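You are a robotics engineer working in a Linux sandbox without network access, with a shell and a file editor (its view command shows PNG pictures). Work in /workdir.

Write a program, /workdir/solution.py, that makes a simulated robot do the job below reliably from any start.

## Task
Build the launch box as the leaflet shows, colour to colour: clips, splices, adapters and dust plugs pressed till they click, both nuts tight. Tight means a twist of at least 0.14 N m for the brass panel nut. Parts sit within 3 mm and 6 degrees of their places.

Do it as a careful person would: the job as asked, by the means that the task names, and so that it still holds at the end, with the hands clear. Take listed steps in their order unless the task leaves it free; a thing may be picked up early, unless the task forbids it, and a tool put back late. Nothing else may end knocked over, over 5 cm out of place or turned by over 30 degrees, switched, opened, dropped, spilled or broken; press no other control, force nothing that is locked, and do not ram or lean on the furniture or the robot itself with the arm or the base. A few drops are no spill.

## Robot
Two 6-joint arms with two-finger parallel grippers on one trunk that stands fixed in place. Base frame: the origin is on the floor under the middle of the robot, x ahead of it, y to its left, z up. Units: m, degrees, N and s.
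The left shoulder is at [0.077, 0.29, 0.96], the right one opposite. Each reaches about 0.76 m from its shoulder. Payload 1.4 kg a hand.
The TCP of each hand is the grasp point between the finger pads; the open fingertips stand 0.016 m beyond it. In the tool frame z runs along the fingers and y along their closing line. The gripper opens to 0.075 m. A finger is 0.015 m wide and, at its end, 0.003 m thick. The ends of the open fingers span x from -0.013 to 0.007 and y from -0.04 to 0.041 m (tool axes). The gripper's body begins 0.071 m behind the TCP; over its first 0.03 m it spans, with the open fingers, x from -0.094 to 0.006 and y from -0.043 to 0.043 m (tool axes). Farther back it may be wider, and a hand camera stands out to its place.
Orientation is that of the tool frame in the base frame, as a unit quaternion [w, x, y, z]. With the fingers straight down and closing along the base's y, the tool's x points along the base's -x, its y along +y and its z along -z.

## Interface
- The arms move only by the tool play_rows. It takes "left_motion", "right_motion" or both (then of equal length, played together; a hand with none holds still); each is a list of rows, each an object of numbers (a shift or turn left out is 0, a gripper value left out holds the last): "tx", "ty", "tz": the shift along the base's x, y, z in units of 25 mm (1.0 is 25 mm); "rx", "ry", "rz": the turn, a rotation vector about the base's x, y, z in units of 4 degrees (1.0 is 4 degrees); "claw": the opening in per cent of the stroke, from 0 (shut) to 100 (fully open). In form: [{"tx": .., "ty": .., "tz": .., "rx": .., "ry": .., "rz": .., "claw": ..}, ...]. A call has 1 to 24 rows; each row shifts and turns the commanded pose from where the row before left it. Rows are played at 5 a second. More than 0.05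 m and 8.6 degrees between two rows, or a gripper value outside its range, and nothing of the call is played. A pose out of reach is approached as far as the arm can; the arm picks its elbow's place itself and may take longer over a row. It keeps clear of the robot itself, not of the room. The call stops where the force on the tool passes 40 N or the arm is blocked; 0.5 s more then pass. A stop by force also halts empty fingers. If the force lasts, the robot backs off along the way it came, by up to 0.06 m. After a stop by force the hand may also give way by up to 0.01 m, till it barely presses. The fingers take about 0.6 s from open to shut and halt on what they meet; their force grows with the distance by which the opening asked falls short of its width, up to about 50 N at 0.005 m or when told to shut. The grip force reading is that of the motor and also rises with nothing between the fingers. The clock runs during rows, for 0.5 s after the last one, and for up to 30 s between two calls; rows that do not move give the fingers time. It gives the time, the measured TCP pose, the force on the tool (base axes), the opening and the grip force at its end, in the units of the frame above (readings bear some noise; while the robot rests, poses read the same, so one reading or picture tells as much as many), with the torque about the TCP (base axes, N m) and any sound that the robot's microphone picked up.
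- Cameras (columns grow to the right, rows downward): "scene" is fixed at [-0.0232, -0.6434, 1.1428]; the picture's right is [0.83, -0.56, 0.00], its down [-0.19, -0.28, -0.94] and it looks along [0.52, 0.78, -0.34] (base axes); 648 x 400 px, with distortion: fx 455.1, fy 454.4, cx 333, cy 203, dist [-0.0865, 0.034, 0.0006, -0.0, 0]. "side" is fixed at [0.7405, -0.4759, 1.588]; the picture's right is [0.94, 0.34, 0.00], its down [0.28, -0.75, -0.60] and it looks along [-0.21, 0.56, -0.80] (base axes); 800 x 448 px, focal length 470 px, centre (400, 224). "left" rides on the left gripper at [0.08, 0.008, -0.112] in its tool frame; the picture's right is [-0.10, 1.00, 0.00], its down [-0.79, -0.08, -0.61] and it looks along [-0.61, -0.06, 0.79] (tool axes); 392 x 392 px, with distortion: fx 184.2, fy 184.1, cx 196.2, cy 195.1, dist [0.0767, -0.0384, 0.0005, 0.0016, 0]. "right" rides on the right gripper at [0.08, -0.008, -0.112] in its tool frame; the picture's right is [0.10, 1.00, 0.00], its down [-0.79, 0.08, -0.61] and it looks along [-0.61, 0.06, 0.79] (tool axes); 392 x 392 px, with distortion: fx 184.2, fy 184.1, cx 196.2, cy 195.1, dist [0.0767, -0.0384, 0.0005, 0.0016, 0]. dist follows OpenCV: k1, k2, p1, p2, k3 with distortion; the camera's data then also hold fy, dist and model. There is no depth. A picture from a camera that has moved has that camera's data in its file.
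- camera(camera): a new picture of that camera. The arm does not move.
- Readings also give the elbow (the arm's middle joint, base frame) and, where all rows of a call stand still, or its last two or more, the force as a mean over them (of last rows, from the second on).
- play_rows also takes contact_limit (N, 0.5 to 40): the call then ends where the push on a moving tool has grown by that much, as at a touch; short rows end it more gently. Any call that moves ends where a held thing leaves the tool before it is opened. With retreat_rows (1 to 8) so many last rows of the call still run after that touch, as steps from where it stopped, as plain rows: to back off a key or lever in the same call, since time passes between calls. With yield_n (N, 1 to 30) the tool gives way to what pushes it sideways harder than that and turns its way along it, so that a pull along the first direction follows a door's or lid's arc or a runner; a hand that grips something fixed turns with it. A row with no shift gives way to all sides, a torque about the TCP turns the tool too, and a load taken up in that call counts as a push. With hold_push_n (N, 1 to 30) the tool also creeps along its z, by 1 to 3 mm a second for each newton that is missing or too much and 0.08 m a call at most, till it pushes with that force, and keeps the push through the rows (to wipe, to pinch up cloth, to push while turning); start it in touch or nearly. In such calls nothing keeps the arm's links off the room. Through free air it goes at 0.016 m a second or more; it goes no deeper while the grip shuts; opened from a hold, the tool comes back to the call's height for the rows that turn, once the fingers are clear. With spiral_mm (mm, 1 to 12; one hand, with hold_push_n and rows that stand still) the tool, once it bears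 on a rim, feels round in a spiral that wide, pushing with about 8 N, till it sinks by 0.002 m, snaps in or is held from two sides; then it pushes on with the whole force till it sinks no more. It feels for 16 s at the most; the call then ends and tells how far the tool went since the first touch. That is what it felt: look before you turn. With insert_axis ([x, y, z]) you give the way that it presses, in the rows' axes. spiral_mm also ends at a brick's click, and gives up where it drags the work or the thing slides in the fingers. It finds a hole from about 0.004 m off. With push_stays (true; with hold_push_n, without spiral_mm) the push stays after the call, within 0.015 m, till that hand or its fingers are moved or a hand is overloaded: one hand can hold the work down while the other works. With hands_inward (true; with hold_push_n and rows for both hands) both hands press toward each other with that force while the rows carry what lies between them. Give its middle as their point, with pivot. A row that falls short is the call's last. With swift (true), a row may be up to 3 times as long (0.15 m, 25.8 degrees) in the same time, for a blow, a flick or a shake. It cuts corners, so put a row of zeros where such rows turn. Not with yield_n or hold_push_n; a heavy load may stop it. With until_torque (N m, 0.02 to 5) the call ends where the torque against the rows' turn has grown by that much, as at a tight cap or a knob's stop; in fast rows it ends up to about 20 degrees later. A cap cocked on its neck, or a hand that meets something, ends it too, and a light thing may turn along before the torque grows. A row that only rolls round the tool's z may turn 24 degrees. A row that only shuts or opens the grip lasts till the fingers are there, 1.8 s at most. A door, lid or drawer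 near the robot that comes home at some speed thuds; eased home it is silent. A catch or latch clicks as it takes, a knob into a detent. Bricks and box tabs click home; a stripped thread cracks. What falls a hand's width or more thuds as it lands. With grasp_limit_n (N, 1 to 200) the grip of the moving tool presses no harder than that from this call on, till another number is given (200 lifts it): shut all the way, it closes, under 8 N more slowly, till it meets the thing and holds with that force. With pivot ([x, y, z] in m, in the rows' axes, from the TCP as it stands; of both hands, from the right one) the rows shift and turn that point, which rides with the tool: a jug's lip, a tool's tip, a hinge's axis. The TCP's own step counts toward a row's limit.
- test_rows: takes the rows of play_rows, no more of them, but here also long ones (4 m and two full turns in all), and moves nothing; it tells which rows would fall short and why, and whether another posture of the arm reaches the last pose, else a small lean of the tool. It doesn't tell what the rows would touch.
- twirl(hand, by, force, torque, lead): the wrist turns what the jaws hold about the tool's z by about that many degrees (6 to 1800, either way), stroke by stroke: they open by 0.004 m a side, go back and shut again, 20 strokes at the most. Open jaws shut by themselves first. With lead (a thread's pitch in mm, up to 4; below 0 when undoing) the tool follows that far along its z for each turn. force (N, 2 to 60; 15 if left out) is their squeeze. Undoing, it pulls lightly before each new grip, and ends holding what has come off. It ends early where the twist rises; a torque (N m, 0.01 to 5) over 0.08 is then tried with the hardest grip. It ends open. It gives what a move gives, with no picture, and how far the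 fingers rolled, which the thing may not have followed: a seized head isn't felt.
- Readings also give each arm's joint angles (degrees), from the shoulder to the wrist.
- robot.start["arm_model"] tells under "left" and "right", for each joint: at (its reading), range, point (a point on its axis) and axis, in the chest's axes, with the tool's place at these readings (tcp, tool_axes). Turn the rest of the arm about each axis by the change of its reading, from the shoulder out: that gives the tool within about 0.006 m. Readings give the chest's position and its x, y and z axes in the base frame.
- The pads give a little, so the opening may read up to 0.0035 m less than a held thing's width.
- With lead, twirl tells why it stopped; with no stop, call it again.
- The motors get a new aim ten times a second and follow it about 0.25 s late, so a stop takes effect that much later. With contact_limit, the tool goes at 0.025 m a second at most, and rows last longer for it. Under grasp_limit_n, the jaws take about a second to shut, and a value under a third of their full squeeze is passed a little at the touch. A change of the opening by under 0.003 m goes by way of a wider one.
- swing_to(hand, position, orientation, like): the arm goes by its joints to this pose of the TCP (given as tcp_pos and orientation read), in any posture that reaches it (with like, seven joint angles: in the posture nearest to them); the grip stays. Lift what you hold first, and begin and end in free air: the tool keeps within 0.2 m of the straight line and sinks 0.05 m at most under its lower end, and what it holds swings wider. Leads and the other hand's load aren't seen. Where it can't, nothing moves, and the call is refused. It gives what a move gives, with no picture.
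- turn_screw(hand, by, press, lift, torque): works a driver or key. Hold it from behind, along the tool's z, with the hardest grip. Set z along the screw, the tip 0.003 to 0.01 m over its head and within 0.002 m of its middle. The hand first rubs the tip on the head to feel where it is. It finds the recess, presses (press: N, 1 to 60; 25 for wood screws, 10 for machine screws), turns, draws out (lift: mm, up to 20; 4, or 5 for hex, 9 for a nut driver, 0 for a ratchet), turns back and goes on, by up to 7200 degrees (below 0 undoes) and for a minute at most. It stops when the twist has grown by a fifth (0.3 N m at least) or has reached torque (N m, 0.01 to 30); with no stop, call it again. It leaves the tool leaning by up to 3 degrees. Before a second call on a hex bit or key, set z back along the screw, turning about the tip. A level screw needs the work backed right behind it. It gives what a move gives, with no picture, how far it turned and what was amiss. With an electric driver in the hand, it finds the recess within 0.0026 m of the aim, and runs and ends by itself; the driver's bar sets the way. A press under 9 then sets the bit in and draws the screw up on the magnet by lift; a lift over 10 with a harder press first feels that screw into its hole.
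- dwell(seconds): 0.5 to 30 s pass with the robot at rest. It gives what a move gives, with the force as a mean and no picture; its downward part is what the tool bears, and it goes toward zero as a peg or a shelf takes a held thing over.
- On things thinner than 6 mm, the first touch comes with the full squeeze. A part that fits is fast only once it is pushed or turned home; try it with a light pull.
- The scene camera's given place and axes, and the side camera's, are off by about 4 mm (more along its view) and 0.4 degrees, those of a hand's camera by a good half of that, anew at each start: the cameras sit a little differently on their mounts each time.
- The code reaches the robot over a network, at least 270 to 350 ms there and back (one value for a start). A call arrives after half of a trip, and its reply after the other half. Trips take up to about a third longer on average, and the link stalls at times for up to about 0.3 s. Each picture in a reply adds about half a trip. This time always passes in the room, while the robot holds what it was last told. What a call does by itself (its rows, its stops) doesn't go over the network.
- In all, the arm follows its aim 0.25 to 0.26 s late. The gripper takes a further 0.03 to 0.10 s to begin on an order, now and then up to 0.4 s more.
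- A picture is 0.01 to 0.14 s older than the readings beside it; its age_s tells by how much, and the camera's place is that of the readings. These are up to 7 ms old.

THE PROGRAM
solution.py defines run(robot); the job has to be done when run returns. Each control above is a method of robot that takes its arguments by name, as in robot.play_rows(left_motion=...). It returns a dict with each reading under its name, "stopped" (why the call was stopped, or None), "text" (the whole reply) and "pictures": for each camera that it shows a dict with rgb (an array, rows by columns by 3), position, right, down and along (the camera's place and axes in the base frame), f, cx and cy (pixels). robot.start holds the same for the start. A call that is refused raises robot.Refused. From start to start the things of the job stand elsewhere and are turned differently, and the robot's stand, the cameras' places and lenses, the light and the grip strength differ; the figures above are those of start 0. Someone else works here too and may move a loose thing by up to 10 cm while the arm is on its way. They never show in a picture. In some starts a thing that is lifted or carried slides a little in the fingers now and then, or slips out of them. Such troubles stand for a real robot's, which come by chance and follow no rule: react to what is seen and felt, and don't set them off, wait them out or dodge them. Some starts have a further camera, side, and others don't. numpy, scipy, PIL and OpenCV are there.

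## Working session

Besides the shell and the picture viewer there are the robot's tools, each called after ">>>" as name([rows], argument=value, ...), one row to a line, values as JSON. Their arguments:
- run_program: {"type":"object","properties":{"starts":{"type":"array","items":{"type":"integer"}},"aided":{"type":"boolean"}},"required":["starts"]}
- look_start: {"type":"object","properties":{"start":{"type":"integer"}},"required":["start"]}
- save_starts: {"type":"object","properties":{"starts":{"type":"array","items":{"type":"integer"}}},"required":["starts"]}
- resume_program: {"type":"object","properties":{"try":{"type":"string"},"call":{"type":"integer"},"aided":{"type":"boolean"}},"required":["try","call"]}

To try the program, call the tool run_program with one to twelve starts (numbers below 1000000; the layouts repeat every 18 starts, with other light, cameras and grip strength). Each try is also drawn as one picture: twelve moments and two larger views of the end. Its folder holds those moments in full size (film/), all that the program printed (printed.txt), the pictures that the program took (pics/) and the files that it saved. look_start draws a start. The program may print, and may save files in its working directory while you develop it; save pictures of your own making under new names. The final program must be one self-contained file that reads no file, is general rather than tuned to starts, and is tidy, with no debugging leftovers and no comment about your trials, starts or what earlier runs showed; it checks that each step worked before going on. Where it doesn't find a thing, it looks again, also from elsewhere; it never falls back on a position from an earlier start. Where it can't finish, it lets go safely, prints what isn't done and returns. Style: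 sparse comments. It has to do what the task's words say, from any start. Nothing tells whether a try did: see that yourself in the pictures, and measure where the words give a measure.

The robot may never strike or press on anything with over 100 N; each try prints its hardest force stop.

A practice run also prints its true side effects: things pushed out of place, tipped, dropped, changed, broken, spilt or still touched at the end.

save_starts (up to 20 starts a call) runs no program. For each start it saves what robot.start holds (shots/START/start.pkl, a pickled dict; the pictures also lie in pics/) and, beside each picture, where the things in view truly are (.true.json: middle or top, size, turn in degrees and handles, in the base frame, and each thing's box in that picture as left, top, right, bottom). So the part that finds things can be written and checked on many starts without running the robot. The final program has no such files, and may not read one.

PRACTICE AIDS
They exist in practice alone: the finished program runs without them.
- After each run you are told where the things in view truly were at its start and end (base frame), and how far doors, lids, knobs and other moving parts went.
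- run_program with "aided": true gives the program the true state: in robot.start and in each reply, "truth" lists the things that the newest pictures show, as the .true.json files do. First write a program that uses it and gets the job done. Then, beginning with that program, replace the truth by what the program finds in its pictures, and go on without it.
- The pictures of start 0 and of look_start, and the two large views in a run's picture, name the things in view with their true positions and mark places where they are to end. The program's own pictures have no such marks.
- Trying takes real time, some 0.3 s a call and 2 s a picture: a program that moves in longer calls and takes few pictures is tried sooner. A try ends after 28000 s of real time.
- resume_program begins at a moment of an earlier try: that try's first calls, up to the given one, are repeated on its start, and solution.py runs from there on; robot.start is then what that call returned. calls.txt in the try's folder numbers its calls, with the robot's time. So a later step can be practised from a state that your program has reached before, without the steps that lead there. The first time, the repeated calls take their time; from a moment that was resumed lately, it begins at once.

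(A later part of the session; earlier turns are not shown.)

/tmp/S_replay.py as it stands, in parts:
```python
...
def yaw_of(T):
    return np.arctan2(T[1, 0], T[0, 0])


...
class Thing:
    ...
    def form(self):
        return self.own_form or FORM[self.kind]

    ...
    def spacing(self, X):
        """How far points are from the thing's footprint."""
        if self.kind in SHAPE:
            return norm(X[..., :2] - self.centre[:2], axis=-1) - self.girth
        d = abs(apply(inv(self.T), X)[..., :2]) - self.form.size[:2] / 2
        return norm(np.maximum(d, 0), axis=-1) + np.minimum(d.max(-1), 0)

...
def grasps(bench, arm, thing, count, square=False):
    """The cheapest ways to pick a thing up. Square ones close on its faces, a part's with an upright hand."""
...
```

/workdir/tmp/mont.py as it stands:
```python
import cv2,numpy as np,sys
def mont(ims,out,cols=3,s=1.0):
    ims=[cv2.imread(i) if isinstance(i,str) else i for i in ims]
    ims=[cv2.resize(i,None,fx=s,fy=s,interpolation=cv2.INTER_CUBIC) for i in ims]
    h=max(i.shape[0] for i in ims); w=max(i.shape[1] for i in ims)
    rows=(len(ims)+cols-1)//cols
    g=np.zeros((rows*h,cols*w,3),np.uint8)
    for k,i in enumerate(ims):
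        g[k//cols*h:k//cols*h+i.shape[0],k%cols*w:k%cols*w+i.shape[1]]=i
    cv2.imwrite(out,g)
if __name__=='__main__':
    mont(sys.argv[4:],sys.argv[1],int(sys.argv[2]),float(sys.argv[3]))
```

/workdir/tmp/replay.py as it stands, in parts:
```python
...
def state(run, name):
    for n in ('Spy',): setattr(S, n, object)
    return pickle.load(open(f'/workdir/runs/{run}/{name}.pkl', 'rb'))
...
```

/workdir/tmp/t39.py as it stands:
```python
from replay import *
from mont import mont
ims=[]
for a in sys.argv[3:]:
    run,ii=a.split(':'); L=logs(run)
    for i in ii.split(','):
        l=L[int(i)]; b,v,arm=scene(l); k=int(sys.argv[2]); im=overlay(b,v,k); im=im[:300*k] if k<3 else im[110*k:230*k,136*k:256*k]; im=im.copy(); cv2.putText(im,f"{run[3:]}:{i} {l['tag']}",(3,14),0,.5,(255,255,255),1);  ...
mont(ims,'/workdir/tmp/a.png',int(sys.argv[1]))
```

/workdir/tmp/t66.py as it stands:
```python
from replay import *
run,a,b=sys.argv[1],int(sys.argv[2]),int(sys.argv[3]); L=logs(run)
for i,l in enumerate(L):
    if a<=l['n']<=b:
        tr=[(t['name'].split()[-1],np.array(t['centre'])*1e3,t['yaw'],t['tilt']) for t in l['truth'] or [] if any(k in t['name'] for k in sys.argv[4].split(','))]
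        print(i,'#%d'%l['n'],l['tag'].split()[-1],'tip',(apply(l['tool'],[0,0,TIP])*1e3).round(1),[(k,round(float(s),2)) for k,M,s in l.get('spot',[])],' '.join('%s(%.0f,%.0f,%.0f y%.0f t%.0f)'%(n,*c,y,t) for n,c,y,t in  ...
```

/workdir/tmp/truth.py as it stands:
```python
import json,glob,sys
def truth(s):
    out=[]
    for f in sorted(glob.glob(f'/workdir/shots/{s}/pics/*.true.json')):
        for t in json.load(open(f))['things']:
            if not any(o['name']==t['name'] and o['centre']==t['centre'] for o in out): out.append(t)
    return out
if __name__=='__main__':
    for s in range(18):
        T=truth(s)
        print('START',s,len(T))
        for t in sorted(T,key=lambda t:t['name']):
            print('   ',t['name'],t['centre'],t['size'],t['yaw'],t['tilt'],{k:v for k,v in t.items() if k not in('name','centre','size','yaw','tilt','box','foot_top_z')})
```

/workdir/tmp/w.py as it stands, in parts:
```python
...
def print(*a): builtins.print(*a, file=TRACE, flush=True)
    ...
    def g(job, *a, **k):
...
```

```bash
cd /workdir/tmp; export OMP_NUM_THREADS=1 OPENBLAS_NUM_THREADS=1; python3 t66.py 032_start5 412 417 "splice" | cut -c1-150; python3 t66.py 032_start8 300 335 "splice,case" | cut -c1-190; python3 t39.py 3 2 032_start5:119,120 032_start8:98
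```

```text
121 #415 look_at tip [ 529.6 -215.9  797.3] [] splice(492,-155,743 y-85 t0) splice(419,256,760 y-101 t0)
122 #417 look_at tip [ 523.9 -179.6  815.3] [] splice(492,-155,743 y-85 t0) splice(419,256,760 y-101 t0)
95 #303 fit tip [483.4 168.  773.4] [('case', 0.85)] case(477,212,769 y-102 t0) splice(344,132,743 y33 t0) splice(448,-265,743 y-165 t0)
96 #309 look_at tip [354.7  61.  798. ] [] case(477,212,769 y-101 t0) splice(344,132,743 y33 t0) splice(448,-265,743 y-165 t0)
97 #311 look_at tip [336.2  94.8 822. ] [] case(477,212,769 y-101 t0) splice(344,132,743 y33 t0) splice(448,-265,743 y-165 t0)
98 #313 sight tip [340.  133.3 771.3] [] case(477,212,769 y-101 t0) splice(344,132,743 y33 t0) splice(448,-265,743 y-165 t0)
99 #316 sight tip [341.1 133.1 749.2] [] case(477,212,769 y-101 t0) splice(344,132,743 y33 t0) splice(448,-265,743 y-165 t0)
100 #324 look_at tip [445.4 144.5 891.9] [('case', 0.72)] case(477,212,769 y-101 t0) splice(344,132,743 y33 t0) splice(448,-265,743 y-165 t0)
101 #326 look_at tip [293.1  81.  795.1] [] case(477,212,769 y-101 t0) splice(344,132,743 y33 t0) splice(448,-265,743 y-165 t0)
102 #328 look_at tip [313.7 106.8 822.2] [] case(477,212,769 y-101 t0) splice(344,132,743 y33 t0) splice(448,-265,743 y-165 t0)
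103 #330 sight tip [343.5 133.6 768.4] [] case(477,212,769 y-101 t0) splice(344,132,743 y33 t0) splice(448,-265,743 y-165 t0)
104 #333 sight tip [341.9 133.1 747. ] [] case(477,212,769 y-101 t0) splice(344,132,743 y33 t0) splice(448,-265,743 y-165 t0)
```

View /workdir/tmp/a.png

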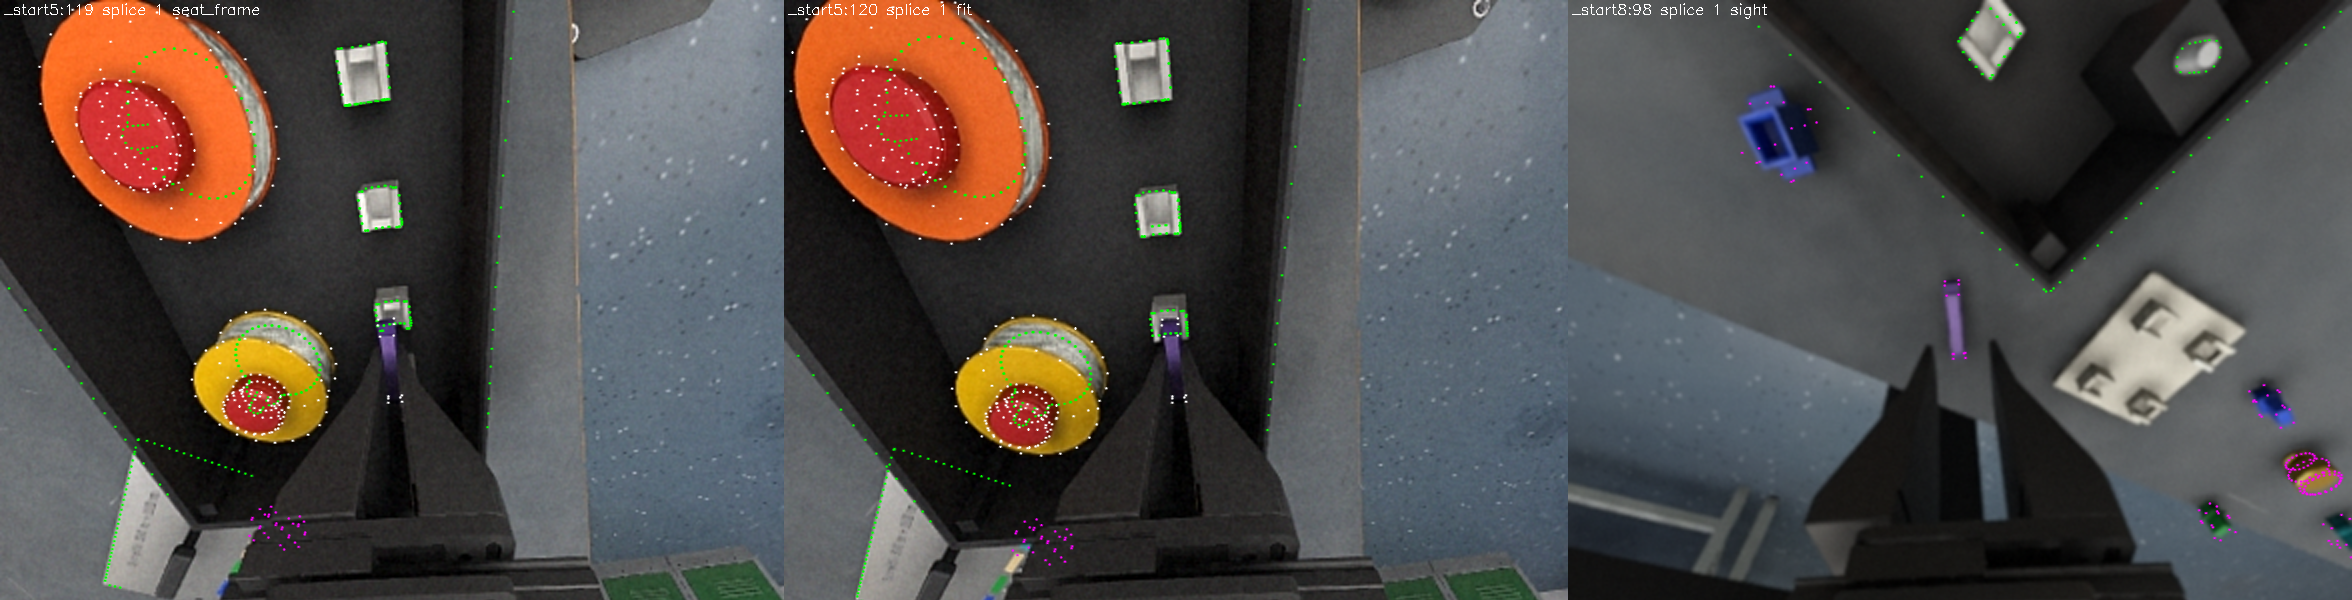

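```bash
cd /workdir/tmp; export OMP_NUM_THREADS=1 OPENBLAS_NUM_THREADS=1; cat t60.py; python3 t60.py 5 5 30 adapter 032_start6:240,241,244,245,268,269,274,275,276,277; cat > t70.py <<'P'
from replay import *
j=state('032_start6','st_1034'); print([(t.kind,(t.centre*1e3).round(),np.degrees(yaw_of(t.T)).round(),(t.form.size*1e3).round()) for t in j.bench.fixtures])
j=state('032_start5','st_420'); b=j.bench; print([(t.kind,(t.centre*1e3).round(),np.degrees(yaw_of(t.T)).round(),(t.form.size*1e3).round()) for t in j.bench.fixtures])
p=next(p for p in b.loose if p.kind=='splice'); print(p.centre,p.grounded,[(t.kind,t.hue,round(float(t.spacing(p.centre))*1e3)) for t in b.things if t.spacing(p.centre)<.05])
for a in (j.left,j.right): print(a.side,[(round(g.cost,1),g.blocker) for g in grasps(b,a,p,40)][:5])
P
python3 t70.py
```

```text
from replay import *
from mont import mont
# crops round a kind's estimate: cols zoom halfsize kind RUN:i,j
cols,k,h,kind=int(sys.argv[1]),int(sys.argv[2]),int(sys.argv[3]),sys.argv[4]; ims=[]
for a in sys.argv[5:]:
    run,ii=a.split(':'); L=logs(run)
    for i in ii.split(','):
        l=L[int(i)]; b,v,arm=scene(l); c=[p for p in b.parts if p.kind==kind and (p.on is None or p.held)]
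        p=min(c,key=lambda p:norm(v.pixel(p.centre)-[196,130])); u=np.clip(v.pixel(p.centre),h,392-h).astype(int)
        im=cv2.resize(np.uint8(v.rgb[u[1]-h:u[1]+h,u[0]-h:u[0]+h]),None,fx=k,fy=k,interpolation=cv2.INTER_CUBIC)[...,::-1].copy()
        cv2.putText(im,f"{run[9:]}:{i} {l['tag'].split()[-1]}",(3,14),0,.5,(255,255,255),1); ims.append(im)
mont(ims,'/workdir/tmp/a.png',cols)
[('tray', array([415.,  93., 747.]), np.float64(0.0), array([64., 59., 15.])), ('leaflet', array([851., 220., 765.]), np.float64(-14.0), array([154., 436.,  50.])), ('tray', array([470., -62., 747.]), np.float64(0.0), array([ 94., 189.,  15.]))]
[('tray', array([428.,  48., 747.]), np.float64(0.0), array([69., 59., 15.])), ('tray', array([ 557., -130.,  747.]), np.float64(1.0), array([108., 166.,  15.])), ('leaflet', array([831.,  -2., 765.]), np.float64(-11.0), array([174., 427.,  50.]))]
[ 0.5  -0.15  0.74] True [('splice', 7, -19), ('tray', None, 0)]
left []
right []
```

View /workdir/tmp/a.png

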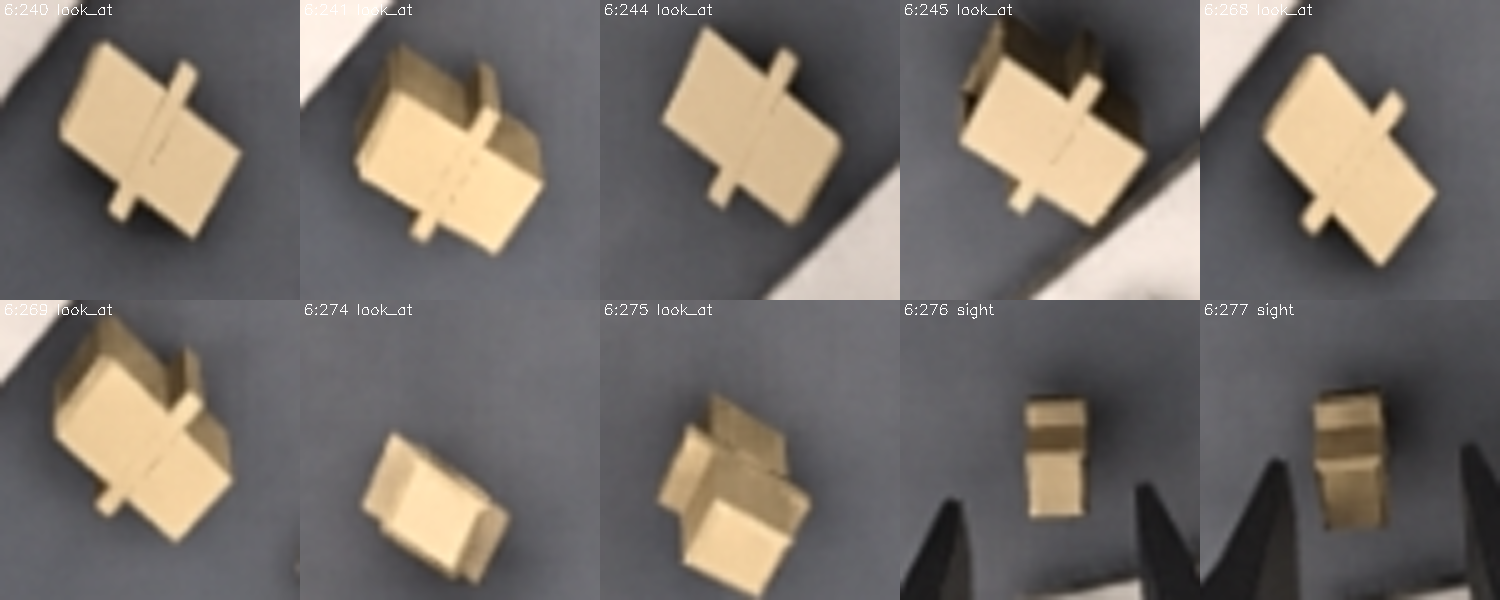

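```bash
cd /workdir; cat mk.sh; wc -l src/*; cat src/g_job.py
```

```text
#!/bin/bash
# usage: mk.sh extra files...
cd /workdir; python3 - "$@" <<'P'
import sys,glob
fs=sorted(glob.glob('src/[a-h]_*.py'))+sys.argv[1:]
open('solution.py','w').write('\n\n\n'.join(open(f).read().strip('\n') for f in fs)+'\n')
P
python3 -m py_compile solution.py && wc -l solution.py
   190 src/a_geom.py
   468 src/b_vision.py
   392 src/c_arm.py
   447 src/d_world.py
   354 src/e_plan.py
   648 src/g_job.py
  2499 total
# ---------------------------------------------------------------- the job

NEWTONS = dict(case=6.0, panel=2.0)
CLOSE_UP, OVERVIEW = (0.18, 0.22, 0.27, 0.32), (0.28, 0.32)
POISE = 7 * MM
TIGHT = 0.18
FINE = dict(joints=(0, 3, 4, 5), later=(1,))


def tolerances(shift, tilt, yaw):
    return 1 / np.r_[[shift * MM] * 3, rad([tilt, tilt, yaw])]


class Job:
    """The left arm fits all parts; the right one brings those that lie out of its reach."""

    def __init__(self, robot):
        self.rig, self.bench = Rig(), Bench()
        self.left, self.right = Arm(robot, 'left', self.rig), Arm(robot, 'right', self.rig)
        self.active, self.unsure = None, False
        self.todo, self.fitted = list(STEPS), {}
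        self.rng = np.random.default_rng(0)

    # ------------------------------------------------------------ moving about and looking

    def park(self, arm):
        rest = READY - FREE[0] * SIGN[arm.side] * rad(50)
        arm.sweep(route(self.bench, arm, arm.tool_at(rest, 0), STROKE), STROKE)

    def travel(self, arm, goal, opening=None):
        if self.active is not arm:
            self.park(self.left if arm is self.right else self.right)
            self.active = arm
        stops = route(self.bench, arm, goal, max(arm.width, opening or 0))
        sag = (arm.lag - arm.stiction)[:, 0]
        arm.sweep([q + sag for q in stops], opening, 0.03 if arm.load else 0.045)

    def look_at(self, arm, target, distances=CLOSE_UP, unlike=None):
        for T in viewpoints(self.bench, arm, target, distances, unlike):
            self.travel(arm, T, STROKE)
            return arm.look()
        return None

    def arms_for(self, X):
        return sorted((self.left, self.right), key=lambda a: norm(X - a.base) - 0.1 * (a is self.left and norm(X - a.base) < 0.62))

    def scan(self, arm):
        """Views that between them show the arm's side of the table twice."""
        X = CELLS[::4, ::4].reshape(-1, 3)
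        X = X[(abs(X[:, 0] - 0.52) < 0.23) & (abs(X[:, 1] - 0.13) < 0.55) & (SIGN[arm.side] * (X[:, 1] - 0.04) < 0)]
        need, near = np.full(len(X), 2), np.exp(-(norm(X[:, None] - X, axis=2) / 0.1) ** 2)
        for _ in range(14):
            gain = (need > 0) * (near @ np.maximum(need, 0))
            if gain.max() < 5:
                return
            target = X[np.argmax(gain * self.rng.uniform(0.8, 1, len(X)) / (0.5 + norm(X - arm.tool[:3, 3], axis=1)))]
            view = self.look_at(arm, target, OVERVIEW)
            need[norm(X - target, axis=1) < 0.03] = 0
            if view:
                yield view
                eye, view.hidden = view.T[:3, 3], grown(view.hand, 10)
                need -= view.shows(view.pixel(X), 12) & (norm(X - eye, axis=1) < 0.38) & self.bench.open_to(eye, X, 0.02)

    def calibrate(self, arm, count):
        views, taken = [], 0
        for _ in range(3):
            for T in calibration_poses(arm, self.bench.case.centre, max(count - taken, 2), self.rng):
                self.travel(arm, T, STROKE)
                views.append(arm.look())
                taken += self.bench.calibrate(views[-1])
            if taken >= count - 1:
                return views
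        raise Trouble(f'the {arm.side} hand does not see the case well')

    def survey(self):
        bench, views = self.bench, []
        for arm in (self.left, self.right):
            for view in self.scan(arm):
                bench.calibrate(view)
                views.append(view)
            if bench.case.local is not None:
                views += self.calibrate(arm, 7)
        if len(bench.frames) < 2:
            raise Trouble('the case or the panel is not to be seen')
        for view in views:
            view.arm.locate(view)
        for frame in bench.frames:
            frame.put(self.rig.place(frame.kind))
        bench.chart(views)
        for view in views:
            bench.notice(view)

    def search(self):
        """Looks over the whole table again, pausing after each view."""
        self.bench.strays = []
        for arm in sorted((self.left, self.right), key=lambda a: a is not self.active):
            for view in self.scan(arm):
                for frame in self.bench.frames[1 if self.bench.shut else 0:]:
                    self.bench.track(view, frame, least=200)
                self.bench.notice(view)
                yield view

    def locate(self, frame):
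        """Takes a good look at case or panel; returns its pose as seen."""
        tried = np.full(3, np.inf)
        for _ in itertools.chain([None], self.search(), self.search()):
            if norm(frame.centre - tried) > 0.01:
                arm, view, tried = self.arms_for(frame.centre)[0], None, frame.centre
                top = max(f.hull[:, 2].max() for f in self.bench.frames if f.spacing(frame.centre) < 0)
                for _ in range(3):
                    view = self.look_at(arm, np.r_[frame.centre[:2], top], (0.22, 0.27, 0.32), view)
                    T = view and self.bench.track(view, frame)
                    if T is not None:
                        self.bench.notice(view)
                        return T
        raise Trouble(f'the {frame.kind} is not to be seen')

    def inspect(self, part):
        """Takes two close looks at a part and its neighbours; forgets it if it is not there."""
        bench, centre = self.bench, part.centre
        for arm in self.arms_for(centre):
            first = self.look_at(arm, centre)
            second = first and self.look_at(arm, centre, unlike=first)
            if second:
                for view in (first, second):
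                    bench.notice(view)
                if part in bench.parts and bench.identify(part, [first, second]):
                    for other in bench.loose:
                        if not other.known and other.spacing(part.centre) < part.girth + 0.035:
                            bench.identify(other, [first, second])
                    return True
                break
        if part in bench.parts:
            bench.parts.remove(part)
            if second and bench.blob_of(second, part):
                bench.strays.append((part.hue, centre))
        return False

    def find(self, step):
        bench = self.bench
        if step.kind == 'panel':
            self.locate(bench.panel)
            return bench.panel
        for searches in range(3):
            for _ in self.search() if searches else [None]:
                for _ in range(8):
                    likely = [p for p in bench.loose if p.hue == step.hue and p.doubt(step.kind) < 4 + 2 * searches]
                    if not likely:
                        break
                    part = min(likely, key=lambda p: p.doubt(step.kind) + 3 * norm(p.centre - self.left.base))
                    if self.inspect(part) and part.kind == step.kind:
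                        return part
            for part in bench.loose:
                part.known &= part.hue != step.hue or not searches
        raise Trouble(f'no loose {step.kind} of that colour is to be seen')

    # ------------------------------------------------------------ picking and placing

    def line_up(self, arm, goal):
        if arm.q[2] < rad(80):
            arm.relax()
        arm.settle(goal, weight=tolerances(0.7, 1.5, 2), tolerance=1.3, tries=3, **FINE)

    def lower(self, arm, goal):
        """From poised to the goal; returns how far above it the hand has stayed."""
        self.line_up(arm, goal)
        for most in (0.03, 8 * MM, 4 * MM):
            height = arm.tool[2, 3] - goal[2, 3]
            if height < -1.5 * MM or 0.9 * MM < height < most:
                arm.dip(height - 0.2 * MM)
        return arm.tool[2, 3] - goal[2, 3]

    def land(self, arm, goal):
        """From poised to a goal at which hand or load should meet the table; tells whether it was felt."""
        self.line_up(arm, goal)
        return arm.touch_down([np.clip(arm.tool[2, 3] - goal[2, 3], 0, 0.02) + 2 * MM, 3.5 * MM])

    def poise(self, arm, goal, grip=np.eye(4)):
        """Brings the hand to where a dip ends at the goal."""
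        above = arm.above(goal @ inv(grip), POISE)
        arm.glide(above)
        arm.settle(above @ grip, grip, tolerances(3, 4, 6), tries=3)

    def sight(self, arm, thing):
        """Corrects a thing's pose by a new look, which must show it about where it was."""
        before, view = thing.T, arm.look()
        if thing.kind in SHAPE:
            hidden = not self.bench.in_plain_sight(view.T[:3, 3], thing.centre, 4 * MM)
            seen = hidden or self.bench.correct(view, thing) or view.steepness(thing.centre) < 0.22
        else:
            seen = self.bench.track(view, thing, least=60) is not None
        if not seen or apart(before, thing.T, 0.012, 15) > 1:
            self.bench.notice(view)
            raise Trouble(f'the {thing.kind} is not where it was')

    def rise(self, arm, height=0.035):
        goal = shifted(arm.tool, UP * min(height, TABLE + 0.13 - arm.tool[2, 3]))
        if goal[2, 3] - arm.tool[2, 3] > 5 * MM:
            arm.glide(goal, free_air=False)
        if goal[2, 3] - arm.tool[2, 3] > 0.012:
            arm.dip(arm.tool[2, 3] - goal[2, 3])
        arm.clear = True

    def approach(self, arm, thing, tool, opening):
        """Poises the hand over a thing, looking twice on the way; returns the tool's pose, corrected."""
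        relative, tips = inv(thing.T) @ tool, apply(tool, [[0, y * opening / 2, TIP] for y in (-1, 0, 1)])
        near = [t for t in self.bench.things if t is thing or t.spacing(tips).min() < 0.018]
        over = max(t.hull[:, 2].max() for t in near) + 0.018 - tips[1, 2]
        hover = shifted(tool, UP * over)
        self.travel(arm, hover if arm.strain(hover) < np.inf else arm.above(tool, over), opening)
        self.sight(arm, thing)
        goal = arm.within_reach(thing.T @ relative)
        if abs(gap(arm.tool, goal)[:3] @ goal[:3, 1]) > 2.5 * MM or len(near) > 1:
            arm.glide(shifted(goal, UP * over))
        self.poise(arm, goal)
        self.sight(arm, thing)
        return arm.within_reach(thing.T @ relative)

    def close_on(self, arm, thing, grasp):
        thing.failed.append(grasp.tool)
        goal = self.approach(arm, thing, grasp.tool, grasp.opening)
        tips = apply(goal, hand_points(grasp.opening)[:len(FINGER_PAIR)])[:, 2].min() - TABLE - thing.lift
        if thing.grounded and tips < 2.5 * MM:
            landed = self.land(arm, shifted(goal, -UP * tips))
            stay = arm.tool[2, 3] - goal[2, 3]
        else:
            landed, stay = False, self.lower(arm, goal)
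        if stay > 3.5 * MM:
            raise Trouble(f'the fingers do not get down beside the {thing.kind}')
        if landed:
            thing.put(shifted(thing.T, UP * (stay + tips)))
        else:
            arm.settle(goal, weight=tolerances(1.5, 90, 4), tries=1, joints=(0, 5))
            arm.relax()
        arm.grip(0, grasp_limit_n=35 if thing.kind in SHAPE else 200)
        widths = [hold.width * MM for hold in HOLDS[thing.kind] if hold.width * MM < grasp.opening]
        if not max(0.5 * min(widths), min(widths) - 6 * MM) < arm.width < max(widths) + 4 * MM:
            raise Trouble(f'the fingers have missed the {thing.kind}')
        thing.failed = []

    def take(self, arm, thing, grasp):
        self.close_on(arm, thing, grasp)
        view = arm.look()
        if thing.kind in SHAPE:
            thing.put(pinched(thing, arm.tool, grasp.grip))
            if view.steepness(thing.centre) > 0.3:
                self.bench.correct(view, thing, turning=arm.width > 0.03)
        else:
            self.bench.track(view, thing, least=60, search=False)
        thing.origin, thing.local, thing.on = thing.T, inv(arm.tool) @ thing.T, arm
        thing.taken = self.in_hand(view, thing) if thing.kind in SHAPE else None
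        arm.load, arm.weight, arm.held_width = thing, NEWTONS.get(thing.kind, 0.0), arm.width
        self.rise(arm)
        self.feel(arm)

    def feel(self, arm):
        if arm.width < 0.5 * arm.held_width:
            raise Trouble(f'the {arm.load.kind} has slipped out')

    def let_go(self, arm, by):
        arm.relax()
        arm.grip(min(arm.width + by, STROKE))
        self.rise(arm)

    def release(self, arm, on=None, local=None):
        """Opens the hand and lifts it off; the load stays where it is, or in its seat on a frame."""
        thing = arm.load
        thing.local, thing.on = thing.T if on is None else local, on
        arm.load, arm.weight = None, 0.0
        self.let_go(arm, 0.008 if on else 0.012)

    def in_hand(self, view, part):
        """The held part's pose in the tool's frame as the view has it, or None."""
        kept = part.local
        seen = self.bench.refit(view, part, rise=3, turns=[] if part.form.lathed else [view.tool[:3, 1]])
        found, part.local = part.local, kept
        return found if seen else None

    def follow(self, view, part):
        """Allows for a held part's sliding in the fingers; tells whether it still sits well in them."""
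        now, middle = self.in_hand(view, part), pose(p=part.form.middle)
        if now is None or part.taken is None:
            return now is not None
        before = part.taken
        if apart(before @ middle, now @ middle, 1.8 * MM, 9) > 1:
            part.local, part.taken = now @ inv(before) @ part.local, now
        return apart(before @ middle, now @ middle, 5 * MM, 14) < 1

    def set_down(self, arm, goal):
        bench, thing = self.bench, arm.load
        tool = goal @ inv(thing.local)
        self.travel(arm, shifted(tool, UP * 0.04))
        self.feel(arm)
        bench.notice(arm.look())
        footprint = apply(goal, outline(thing))
        if any(t.spacing(footprint).min() < 4 * MM for t in bench.loose):
            raise Trouble(f'the place for the {thing.kind} is not free')
        tool = shifted(tool, UP * (TABLE - apply(tool, np.r_[apply(thing.local, thing.form.hull), FINGER_PAIR, BODY])[:, 2].min()))
        arm.glide(arm.above(tool, POISE), free_air=not arm.weight)
        if arm.weight:
            arm.weight = 0.0
            arm.glide(tool, free_air=False)
        self.land(arm, tool)
        self.release(arm)
        thing.put(flat(*thing.T[:2, 3], yaw_of(thing.T)) if tilt_of(thing.T) < rad(25) else shifted(thing.T, -UP * thing.lift))

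    def make_way(self, thing, grasp):
        """Moves a part that lies on the thing or hinders the grasp; tells whether there was one."""
        riders = [p for p in self.bench.loose if p is not thing and p.known and p.lift > thing.lift + 4 * MM
< truncated lines 326-337 >
...ient and self.make_way(thing, move.grasp):
            return
        if thing.kind not in SHAPE:
            relative = inv(thing.T) @ move.grasp.tool
            self.clear(Thing('place', T=move.goal, form=thing.form), thing)
            move = move._replace(grasp=move.grasp._replace(tool=thing.T @ relative))
        self.take(move.arm, thing, move.grasp)
        self.set_down(move.arm, move.goal)
        if thing.kind not in SHAPE and apply(self.locate(thing), outline(thing))[:, 2].max() > TABLE + 8 * MM:
            with bench.keeping_off(Thing('place', T=thing.T, form=thing.form)) as place:
                self.shift(thing)
            bench.notice(self.look_at(self.left, place.centre, OVERVIEW) or self.left.look())

    def clear(self, place, owner):
        bench = self.bench
        with bench.keeping_off(place):
            for _ in range(12):
                blocking = [t for t in bench.loose + [bench.panel] if t is not owner and not t.on
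                            and place.spacing(apply(t.T, outline(t))).min() < 0.012]
                if not blocking:
                    return
                if blocking[0] is bench.panel:
                    self.locate(bench.panel)
                if blocking[0] is bench.panel or self.inspect(blocking[0]):
                    self.shift(blocking[0], aside=True)
        raise Trouble(f'no place can be cleared for the {owner.kind}')

    def slide_case(self):
        """Slides the shut case back within reach by the panel's handle."""
        bench, arm, case = self.bench, self.left, self.bench.case
        spots, costs = places(bench, case, self.rng, False)
        costs += norm(spots[:, :2] - case.T[:2, 3], axis=1) / 0.01 + abs(wrap(spots[:, 2] - yaw_of(case.T))) / rad(5)
        goal = flat(*spots[costs.argmin()])
        self.clear(Thing('place', T=goal, form=CASE), case)
        self.locate(case)
        options = [(g.cost + arm.strain(goal @ inv(case.T) @ g.tool), g) for g in grasps(bench, arm, bench.panel, 20, True)]
        if not options:
            raise Trouble('the handle is out of reach')
        self.close_on(arm, bench.panel, min(options, key=lambda o: o[0])[1])
        grip = inv(arm.tool) @ case.T
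        aim = goal @ inv(grip)
        for _ in range(6):
            arm.glide(aim, 0.005, False)
            miss = (goal - arm.tool @ grip)[:3, 3] * [1, 1, 0]
            if norm(miss) < 5 * MM:
                break
            aim = shifted(aim, miss * min(1.0, 0.015 / norm(miss)))
        case.put(flat(*(arm.tool @ grip)[:2, 3], yaw_of(arm.tool @ grip)))
        self.let_go(arm, 0.012)

    def case_at_hand(self):
        seats = apply(self.bench.case.T, [s.seat[:3, 3] for s in self.todo])
        reach = norm((seats - self.left.base)[:, :2], axis=1)
        return abs(reach - 0.395).max() < (0.085 if self.bench.shut else 0.07)

    def bring_case(self):
        bench = self.bench
        self.locate(bench.case)
        for _ in range(4):
            if self.case_at_hand():
                return
            if bench.shut:
                self.slide_case()
            else:
                self.shift(bench.case)
            self.locate(bench.case)
        raise Trouble('the case does not get within reach')

    def prepare(self):
        """Brings the case to hand and calibrates the left arm there."""
        self.bring_case()
        for frame in self.bench.frames:
            self.rig.reset(frame.kind, frame.T)
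        for view in self.calibrate(self.left, 5):
            self.bench.notice(view)

    def fetch(self, step):
        """Gets the step's part into the left hand, held so that it can go into its seat."""
        bench, arm = self.bench, self.left
        for _ in range(9):
            thing = self.find(step)
            grasp = direct(bench, arm, thing, step)
            if grasp is None:
                self.shift(thing)
            elif not self.make_way(thing, grasp):
                if thing is bench.panel:
                    self.travel(arm, shifted(bench.case.T @ step.seat @ inv(grasp.grip), UP * 0.035), STROKE)
                    self.seat_frame(bench.case)
                return self.take(arm, thing, grasp)
        raise Trouble(f'the {step.kind} does not get within reach')

    # ------------------------------------------------------------ fitting

    def seat_frame(self, frame, view=None):
        """The pose of case or panel as the left hand sees it from where it is."""
        arm = self.left
        if arm.load is self.bench.panel:
            M, score, _ = self.bench.spot(view or arm.look(), arm.load, [3 * MM] * 3 + [rad(3)] * 3, 60, False)
            if score < 0.58:
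                raise Trouble('the panel has moved in the fingers')
            arm.load.local = arm.mount() @ M
            return frame.T
        before = frame.T
        F = self.bench.track(view or arm.look(), frame, least=60)
        if F is None or apart(before, F, 0.02, 12) > 1:
            raise Trouble(f'the {frame.kind} is not where it was')
        return F

    def fit(self, step):
        """Feels for the seat with light touches, guided by the camera, and sends the part home."""
        arm, frame = self.left, getattr(self.bench, step.frame)
        thing, entry = arm.load, ENTRY[step.kind] * MM
        seat = seating(self.bench, arm, step, thing.local, arm.width)[1]
        if seat is None:
            raise Trouble(f'the seat of the {step.kind} is out of reach')
        mouth = shifted(seat, UP * entry)
        over = max(0.02, TABLE + 0.064 - (frame.T @ mouth)[2, 3])
        self.travel(arm, shifted(frame.T @ mouth, UP * over) @ inv(thing.local))
        self.feel(arm)
        view = arm.look()
        if thing.kind in SHAPE and not self.follow(view, thing):
            raise Trouble(f'the {step.kind} has moved in the fingers')
        F = self.seat_frame(frame, view)
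        if over > 0.025:
            arm.glide(shifted(F @ mouth, UP * over) @ inv(thing.local))
        weight = tolerances(0.35, *((1.0, 0.25) if thing.kind == 'panel' else (1.3, 15 if thing.form.lathed else 1.2)))
        touches, poised, arm.clicked = [], False, False
        for attempt in range(14):
            tried = [(T @ thing.local - mouth)[:2, 3] / MM for T in touches]
            aim = shifted(mouth, np.r_[next_offset(tried, PLAY[step.kind]), 0] * MM)
            if not poised:
                self.poise(arm, F @ aim, thing.local)
            # The first joint has much backlash, so a turn of it is checked by another look.
            for _ in range(3):
                F, before = self.seat_frame(frame), arm.q[0]
                arm.settle(F @ aim, thing.local, weight, 1.0, 4, **FINE)
                if abs(arm.q[0] - before) < rad(0.06) or arm.weight:
                    break
            arm.dip(thing.T[2, 3] - (F @ aim)[2, 3] + (0.012 if arm.weight else 0.007), thing.local)
            view = arm.look()
            F = self.seat_frame(frame, view)
            touches.append(inv(F) @ arm.tool)
            sunk = (mouth - touches[-1] @ thing.local)[2, 3]
            self.touched(step, aim, mouth, touches, sunk)
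            if self.send_home(step, F @ seat, sunk, attempt):
                return self.leave(step, seat)
            self.feel(arm)
            if step.kind == 'panel' and self.bench.sight_stud(view, rad(0.45) * (attempt % 7) * (-1) ** attempt):
                F, touches = frame.T, []
            poised = self.back_off(F @ mouth)
            if -5 * MM < sunk < 2.5 * MM and not attempt and step.kind not in ('splice', 'panel'):
                ray = unit(thing.local[:3, 3] - arm.camera[:3, 3])
                thing.local = shifted(thing.local, -0.7 * sunk * ray / ray[2])
        raise Trouble(f'the {step.kind} does not go in')

    def leave(self, step, seat):
        arm, thing, clicked = self.left, self.left.load, self.left.clicked
        self.release(arm, getattr(self.bench, step.frame), shifted(seat, UP * ENTRY['nut'] * MM * (step.kind == 'nut')))
        if clicked and not arm.clicked:
            thing.local, thing.on = thing.T, None
            raise Trouble(f'the {step.kind} has popped out again')
        self.fitted[step.name] = thing

    def touched(self, *a):
        pass

    def back_off(self, mouth):
        """Lifts the part off its seat; tells whether it is still poised over it."""
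        arm = self.left
        for _ in range(3):
            height = arm.load.T[2, 3] - mouth[2, 3]
            if height < 3.5 * MM:
                arm.dip(height - 0.8 * POISE, arm.load.local)
        return norm(arm.correction(mouth, arm.load.local, tolerances(1, 1, 90), (), (1,))[1] / [4 * MM, 4 * MM, 1, 0.04, 0.04, 9]) < 1

    def holds_fast(self):
        """Tries the held part with a light pull."""
        arm = self.left
        arm.relax()
        before = arm.tool[2, 3]
        arm.dip(-6 * MM, arm.load.local)
        fast = arm.tool[2, 3] - before < 2.5 * MM
        if fast:
            arm.relax()
        return fast

    def send_home(self, step, seat, sunk, attempt):
        arm, thing = self.left, self.left.load

        def short():
            return thing.T[2, 3] - seat[2, 3]

        if step.kind == 'nut':
            start = shifted(arm.tool, -UP * 4 * MM)
            axis = thing.T[:3, 3]
            arm.roll(start, -STROKE_ANGLE, axis)
            if self.holds_fast():
                return True
            arm.roll(shifted(turned(start, -UP * STROKE_ANGLE, axis), UP * 0.014), STROKE_ANGLE, axis)
            return False
        if step.kind in ('spool', 'panel'):
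            if sunk > 2.5 * MM:
                arm.weight = 0.0
                arm.glide(shifted(arm.tool, -UP * short()), free_air=False)
                arm.weight = NEWTONS.get(step.kind, 0.0)
            return short() < (2 * MM if step.kind == 'panel' else 0.012)
        if sunk > 2 * MM or step.kind in ('clip', 'splice') and (attempt < 4 or sunk > MM):
            for force in (15, 25):
                if not arm.clicked and (force == 15 or short() < 0.6 * ENTRY[step.kind] * MM + MM):
                    arm.push(force)
        arm.relax()
        return arm.clicked

    def tighten(self, step):
        """Runs a started nut down in long strokes and, once it resists, proves its twist in short ones."""
        arm, nut = self.left, self.fitted[step.name]
        idle, firm = [0.085], 0

        def start_at(F, yaw):
            return hand_at((F @ nut.local)[:3, 3] + UP * 8 * MM, yaw, 0)

        def off_start(yaw):
            q = arm.solve(start_at(self.bench.case.T, yaw))
            return np.inf if q is None else abs(q[5] - STROKE_START)

        yaw = min(rad(range(0, 360, 3)), key=off_start)
        self.travel(arm, shifted(start_at(self.bench.case.T, yaw), UP * 0.025), 0.036)
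        self.poise(arm, start_at(self.seat_frame(self.bench.case), yaw))
        for _ in range(24):
            F = self.seat_frame(self.bench.case)
            start, axis = start_at(F, yaw), (F @ nut.local)[:3, 3]
            arm.settle(start, weight=tolerances(1.2, 2, 10), tries=2)
            arm.relax()
            arm.grip(0, grasp_limit_n=28 + 3 * firm)
            if arm.width < 0.016:
                self.bench.parts.remove(self.fitted.pop(step.name))
                raise Trouble('the nut has come off its stud')
            before = arm.q[5]
            reply = arm.roll(start, -rad(40) if firm else -STROKE_ANGLE, axis, until_torque=0.6 if firm else 0.28)
            angle, torque = arm.q[5] - before, reply['left_torque'][2]
            self.stroked(nut, angle, reply)
            nut.turned += angle
            nut.local = shifted(step.seat, UP * ENTRY['nut'] * MM * max(0.0, 1 - nut.turned / THREAD))
            resistance = torque - np.median(idle)
            if firm and resistance > TIGHT or firm == 5:
                return self.let_go(arm, 0.015)
            firm = firm + 1 if reply['stopped'] or resistance > 0.09 else 0
            idle += [torque] * (not firm)
            arm.relax()
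            arm.grip(0.036)
            arm.roll(turned(start, -UP * angle, axis), angle, axis, pace=0.12, swift=True)
        raise Trouble('the nut does not get tight')

    def stroked(self, *a):
        pass

    def check_panel(self):
        bench, view = self.bench, self.left.look()
        M, score, _ = bench.spot(view, bench.panel, [5 * MM] * 3 + [rad(3)] * 3, 60, False)
        T = view.T @ M
        if score > 0.58 and apply(T, outline(bench.panel))[:, 2].max() > TABLE + (LEDGE + 4) * MM:
            bench.panel.on, bench.panel.local = None, flat(*T[:2, 3], yaw_of(T), T[2, 3])
            del self.fitted[PANEL_STEP.name]
            raise Trouble('the panel is not down on its ledges')

    # ------------------------------------------------------------ the whole

    def do(self, step):
        if self.unsure or not self.case_at_hand():
            self.bring_case()
        if step.name not in self.fitted:
            self.fetch(step)
            self.fit(step)
        if step.kind == 'panel':
            self.check_panel()
        if step.kind == 'nut':
            self.tighten(step)

    def recover(self):
        """Frees both hands, setting down what they hold."""
        for arm in (self.left, self.right):
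            thing = arm.load
            if thing:
                arm.grip(0)
                if arm.width < 0.5 * arm.held_width:
                    thing.local, thing.on = flat(*thing.T[:2, 3], yaw_of(thing.T)), None
                    arm.load, arm.weight = None, 0.0
                else:
                    self.rise(arm)
                    goal, grasp = thing.origin, Grasp(0, arm.tool, thing.local, arm.width + 0.012, arm.width, None)
                    with contextlib.suppress(Trouble):
                        goal = transfer(self.bench, self.left, [(arm, grasp)], thing, self.rng).goal
                    self.set_down(arm, goal)
            if arm.tool[2, 3] < TABLE + 0.11 and not arm.clear:
                self.let_go(arm, max(0.008, 0.02 - arm.width))

    def persist(self, action, *arguments):
        for tries_left in range(7, -1, -1):
            try:
                self.recover()
                action(*arguments)
                self.unsure = False
                return
            except Trouble as trouble:
                self.unsure = True
                print(f'Trying again: {trouble}.' if tries_left else f'Giving up: {trouble}.')
                if not tries_left:
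                    raise

    def withdraw(self):
        for arm in (self.left, self.right):
            self.park(arm)

    def build(self):
        try:
            self.persist(self.survey)
            self.persist(self.prepare)
            while self.todo:
                self.persist(self.do, self.todo[0])
                self.todo.pop(0)
        except Trouble:
            print('Not done:', ', '.join(step.name for step in self.todo))
        with contextlib.suppress(Trouble):
            self.persist(self.withdraw)


def run(robot):
    Job(robot).build()
```

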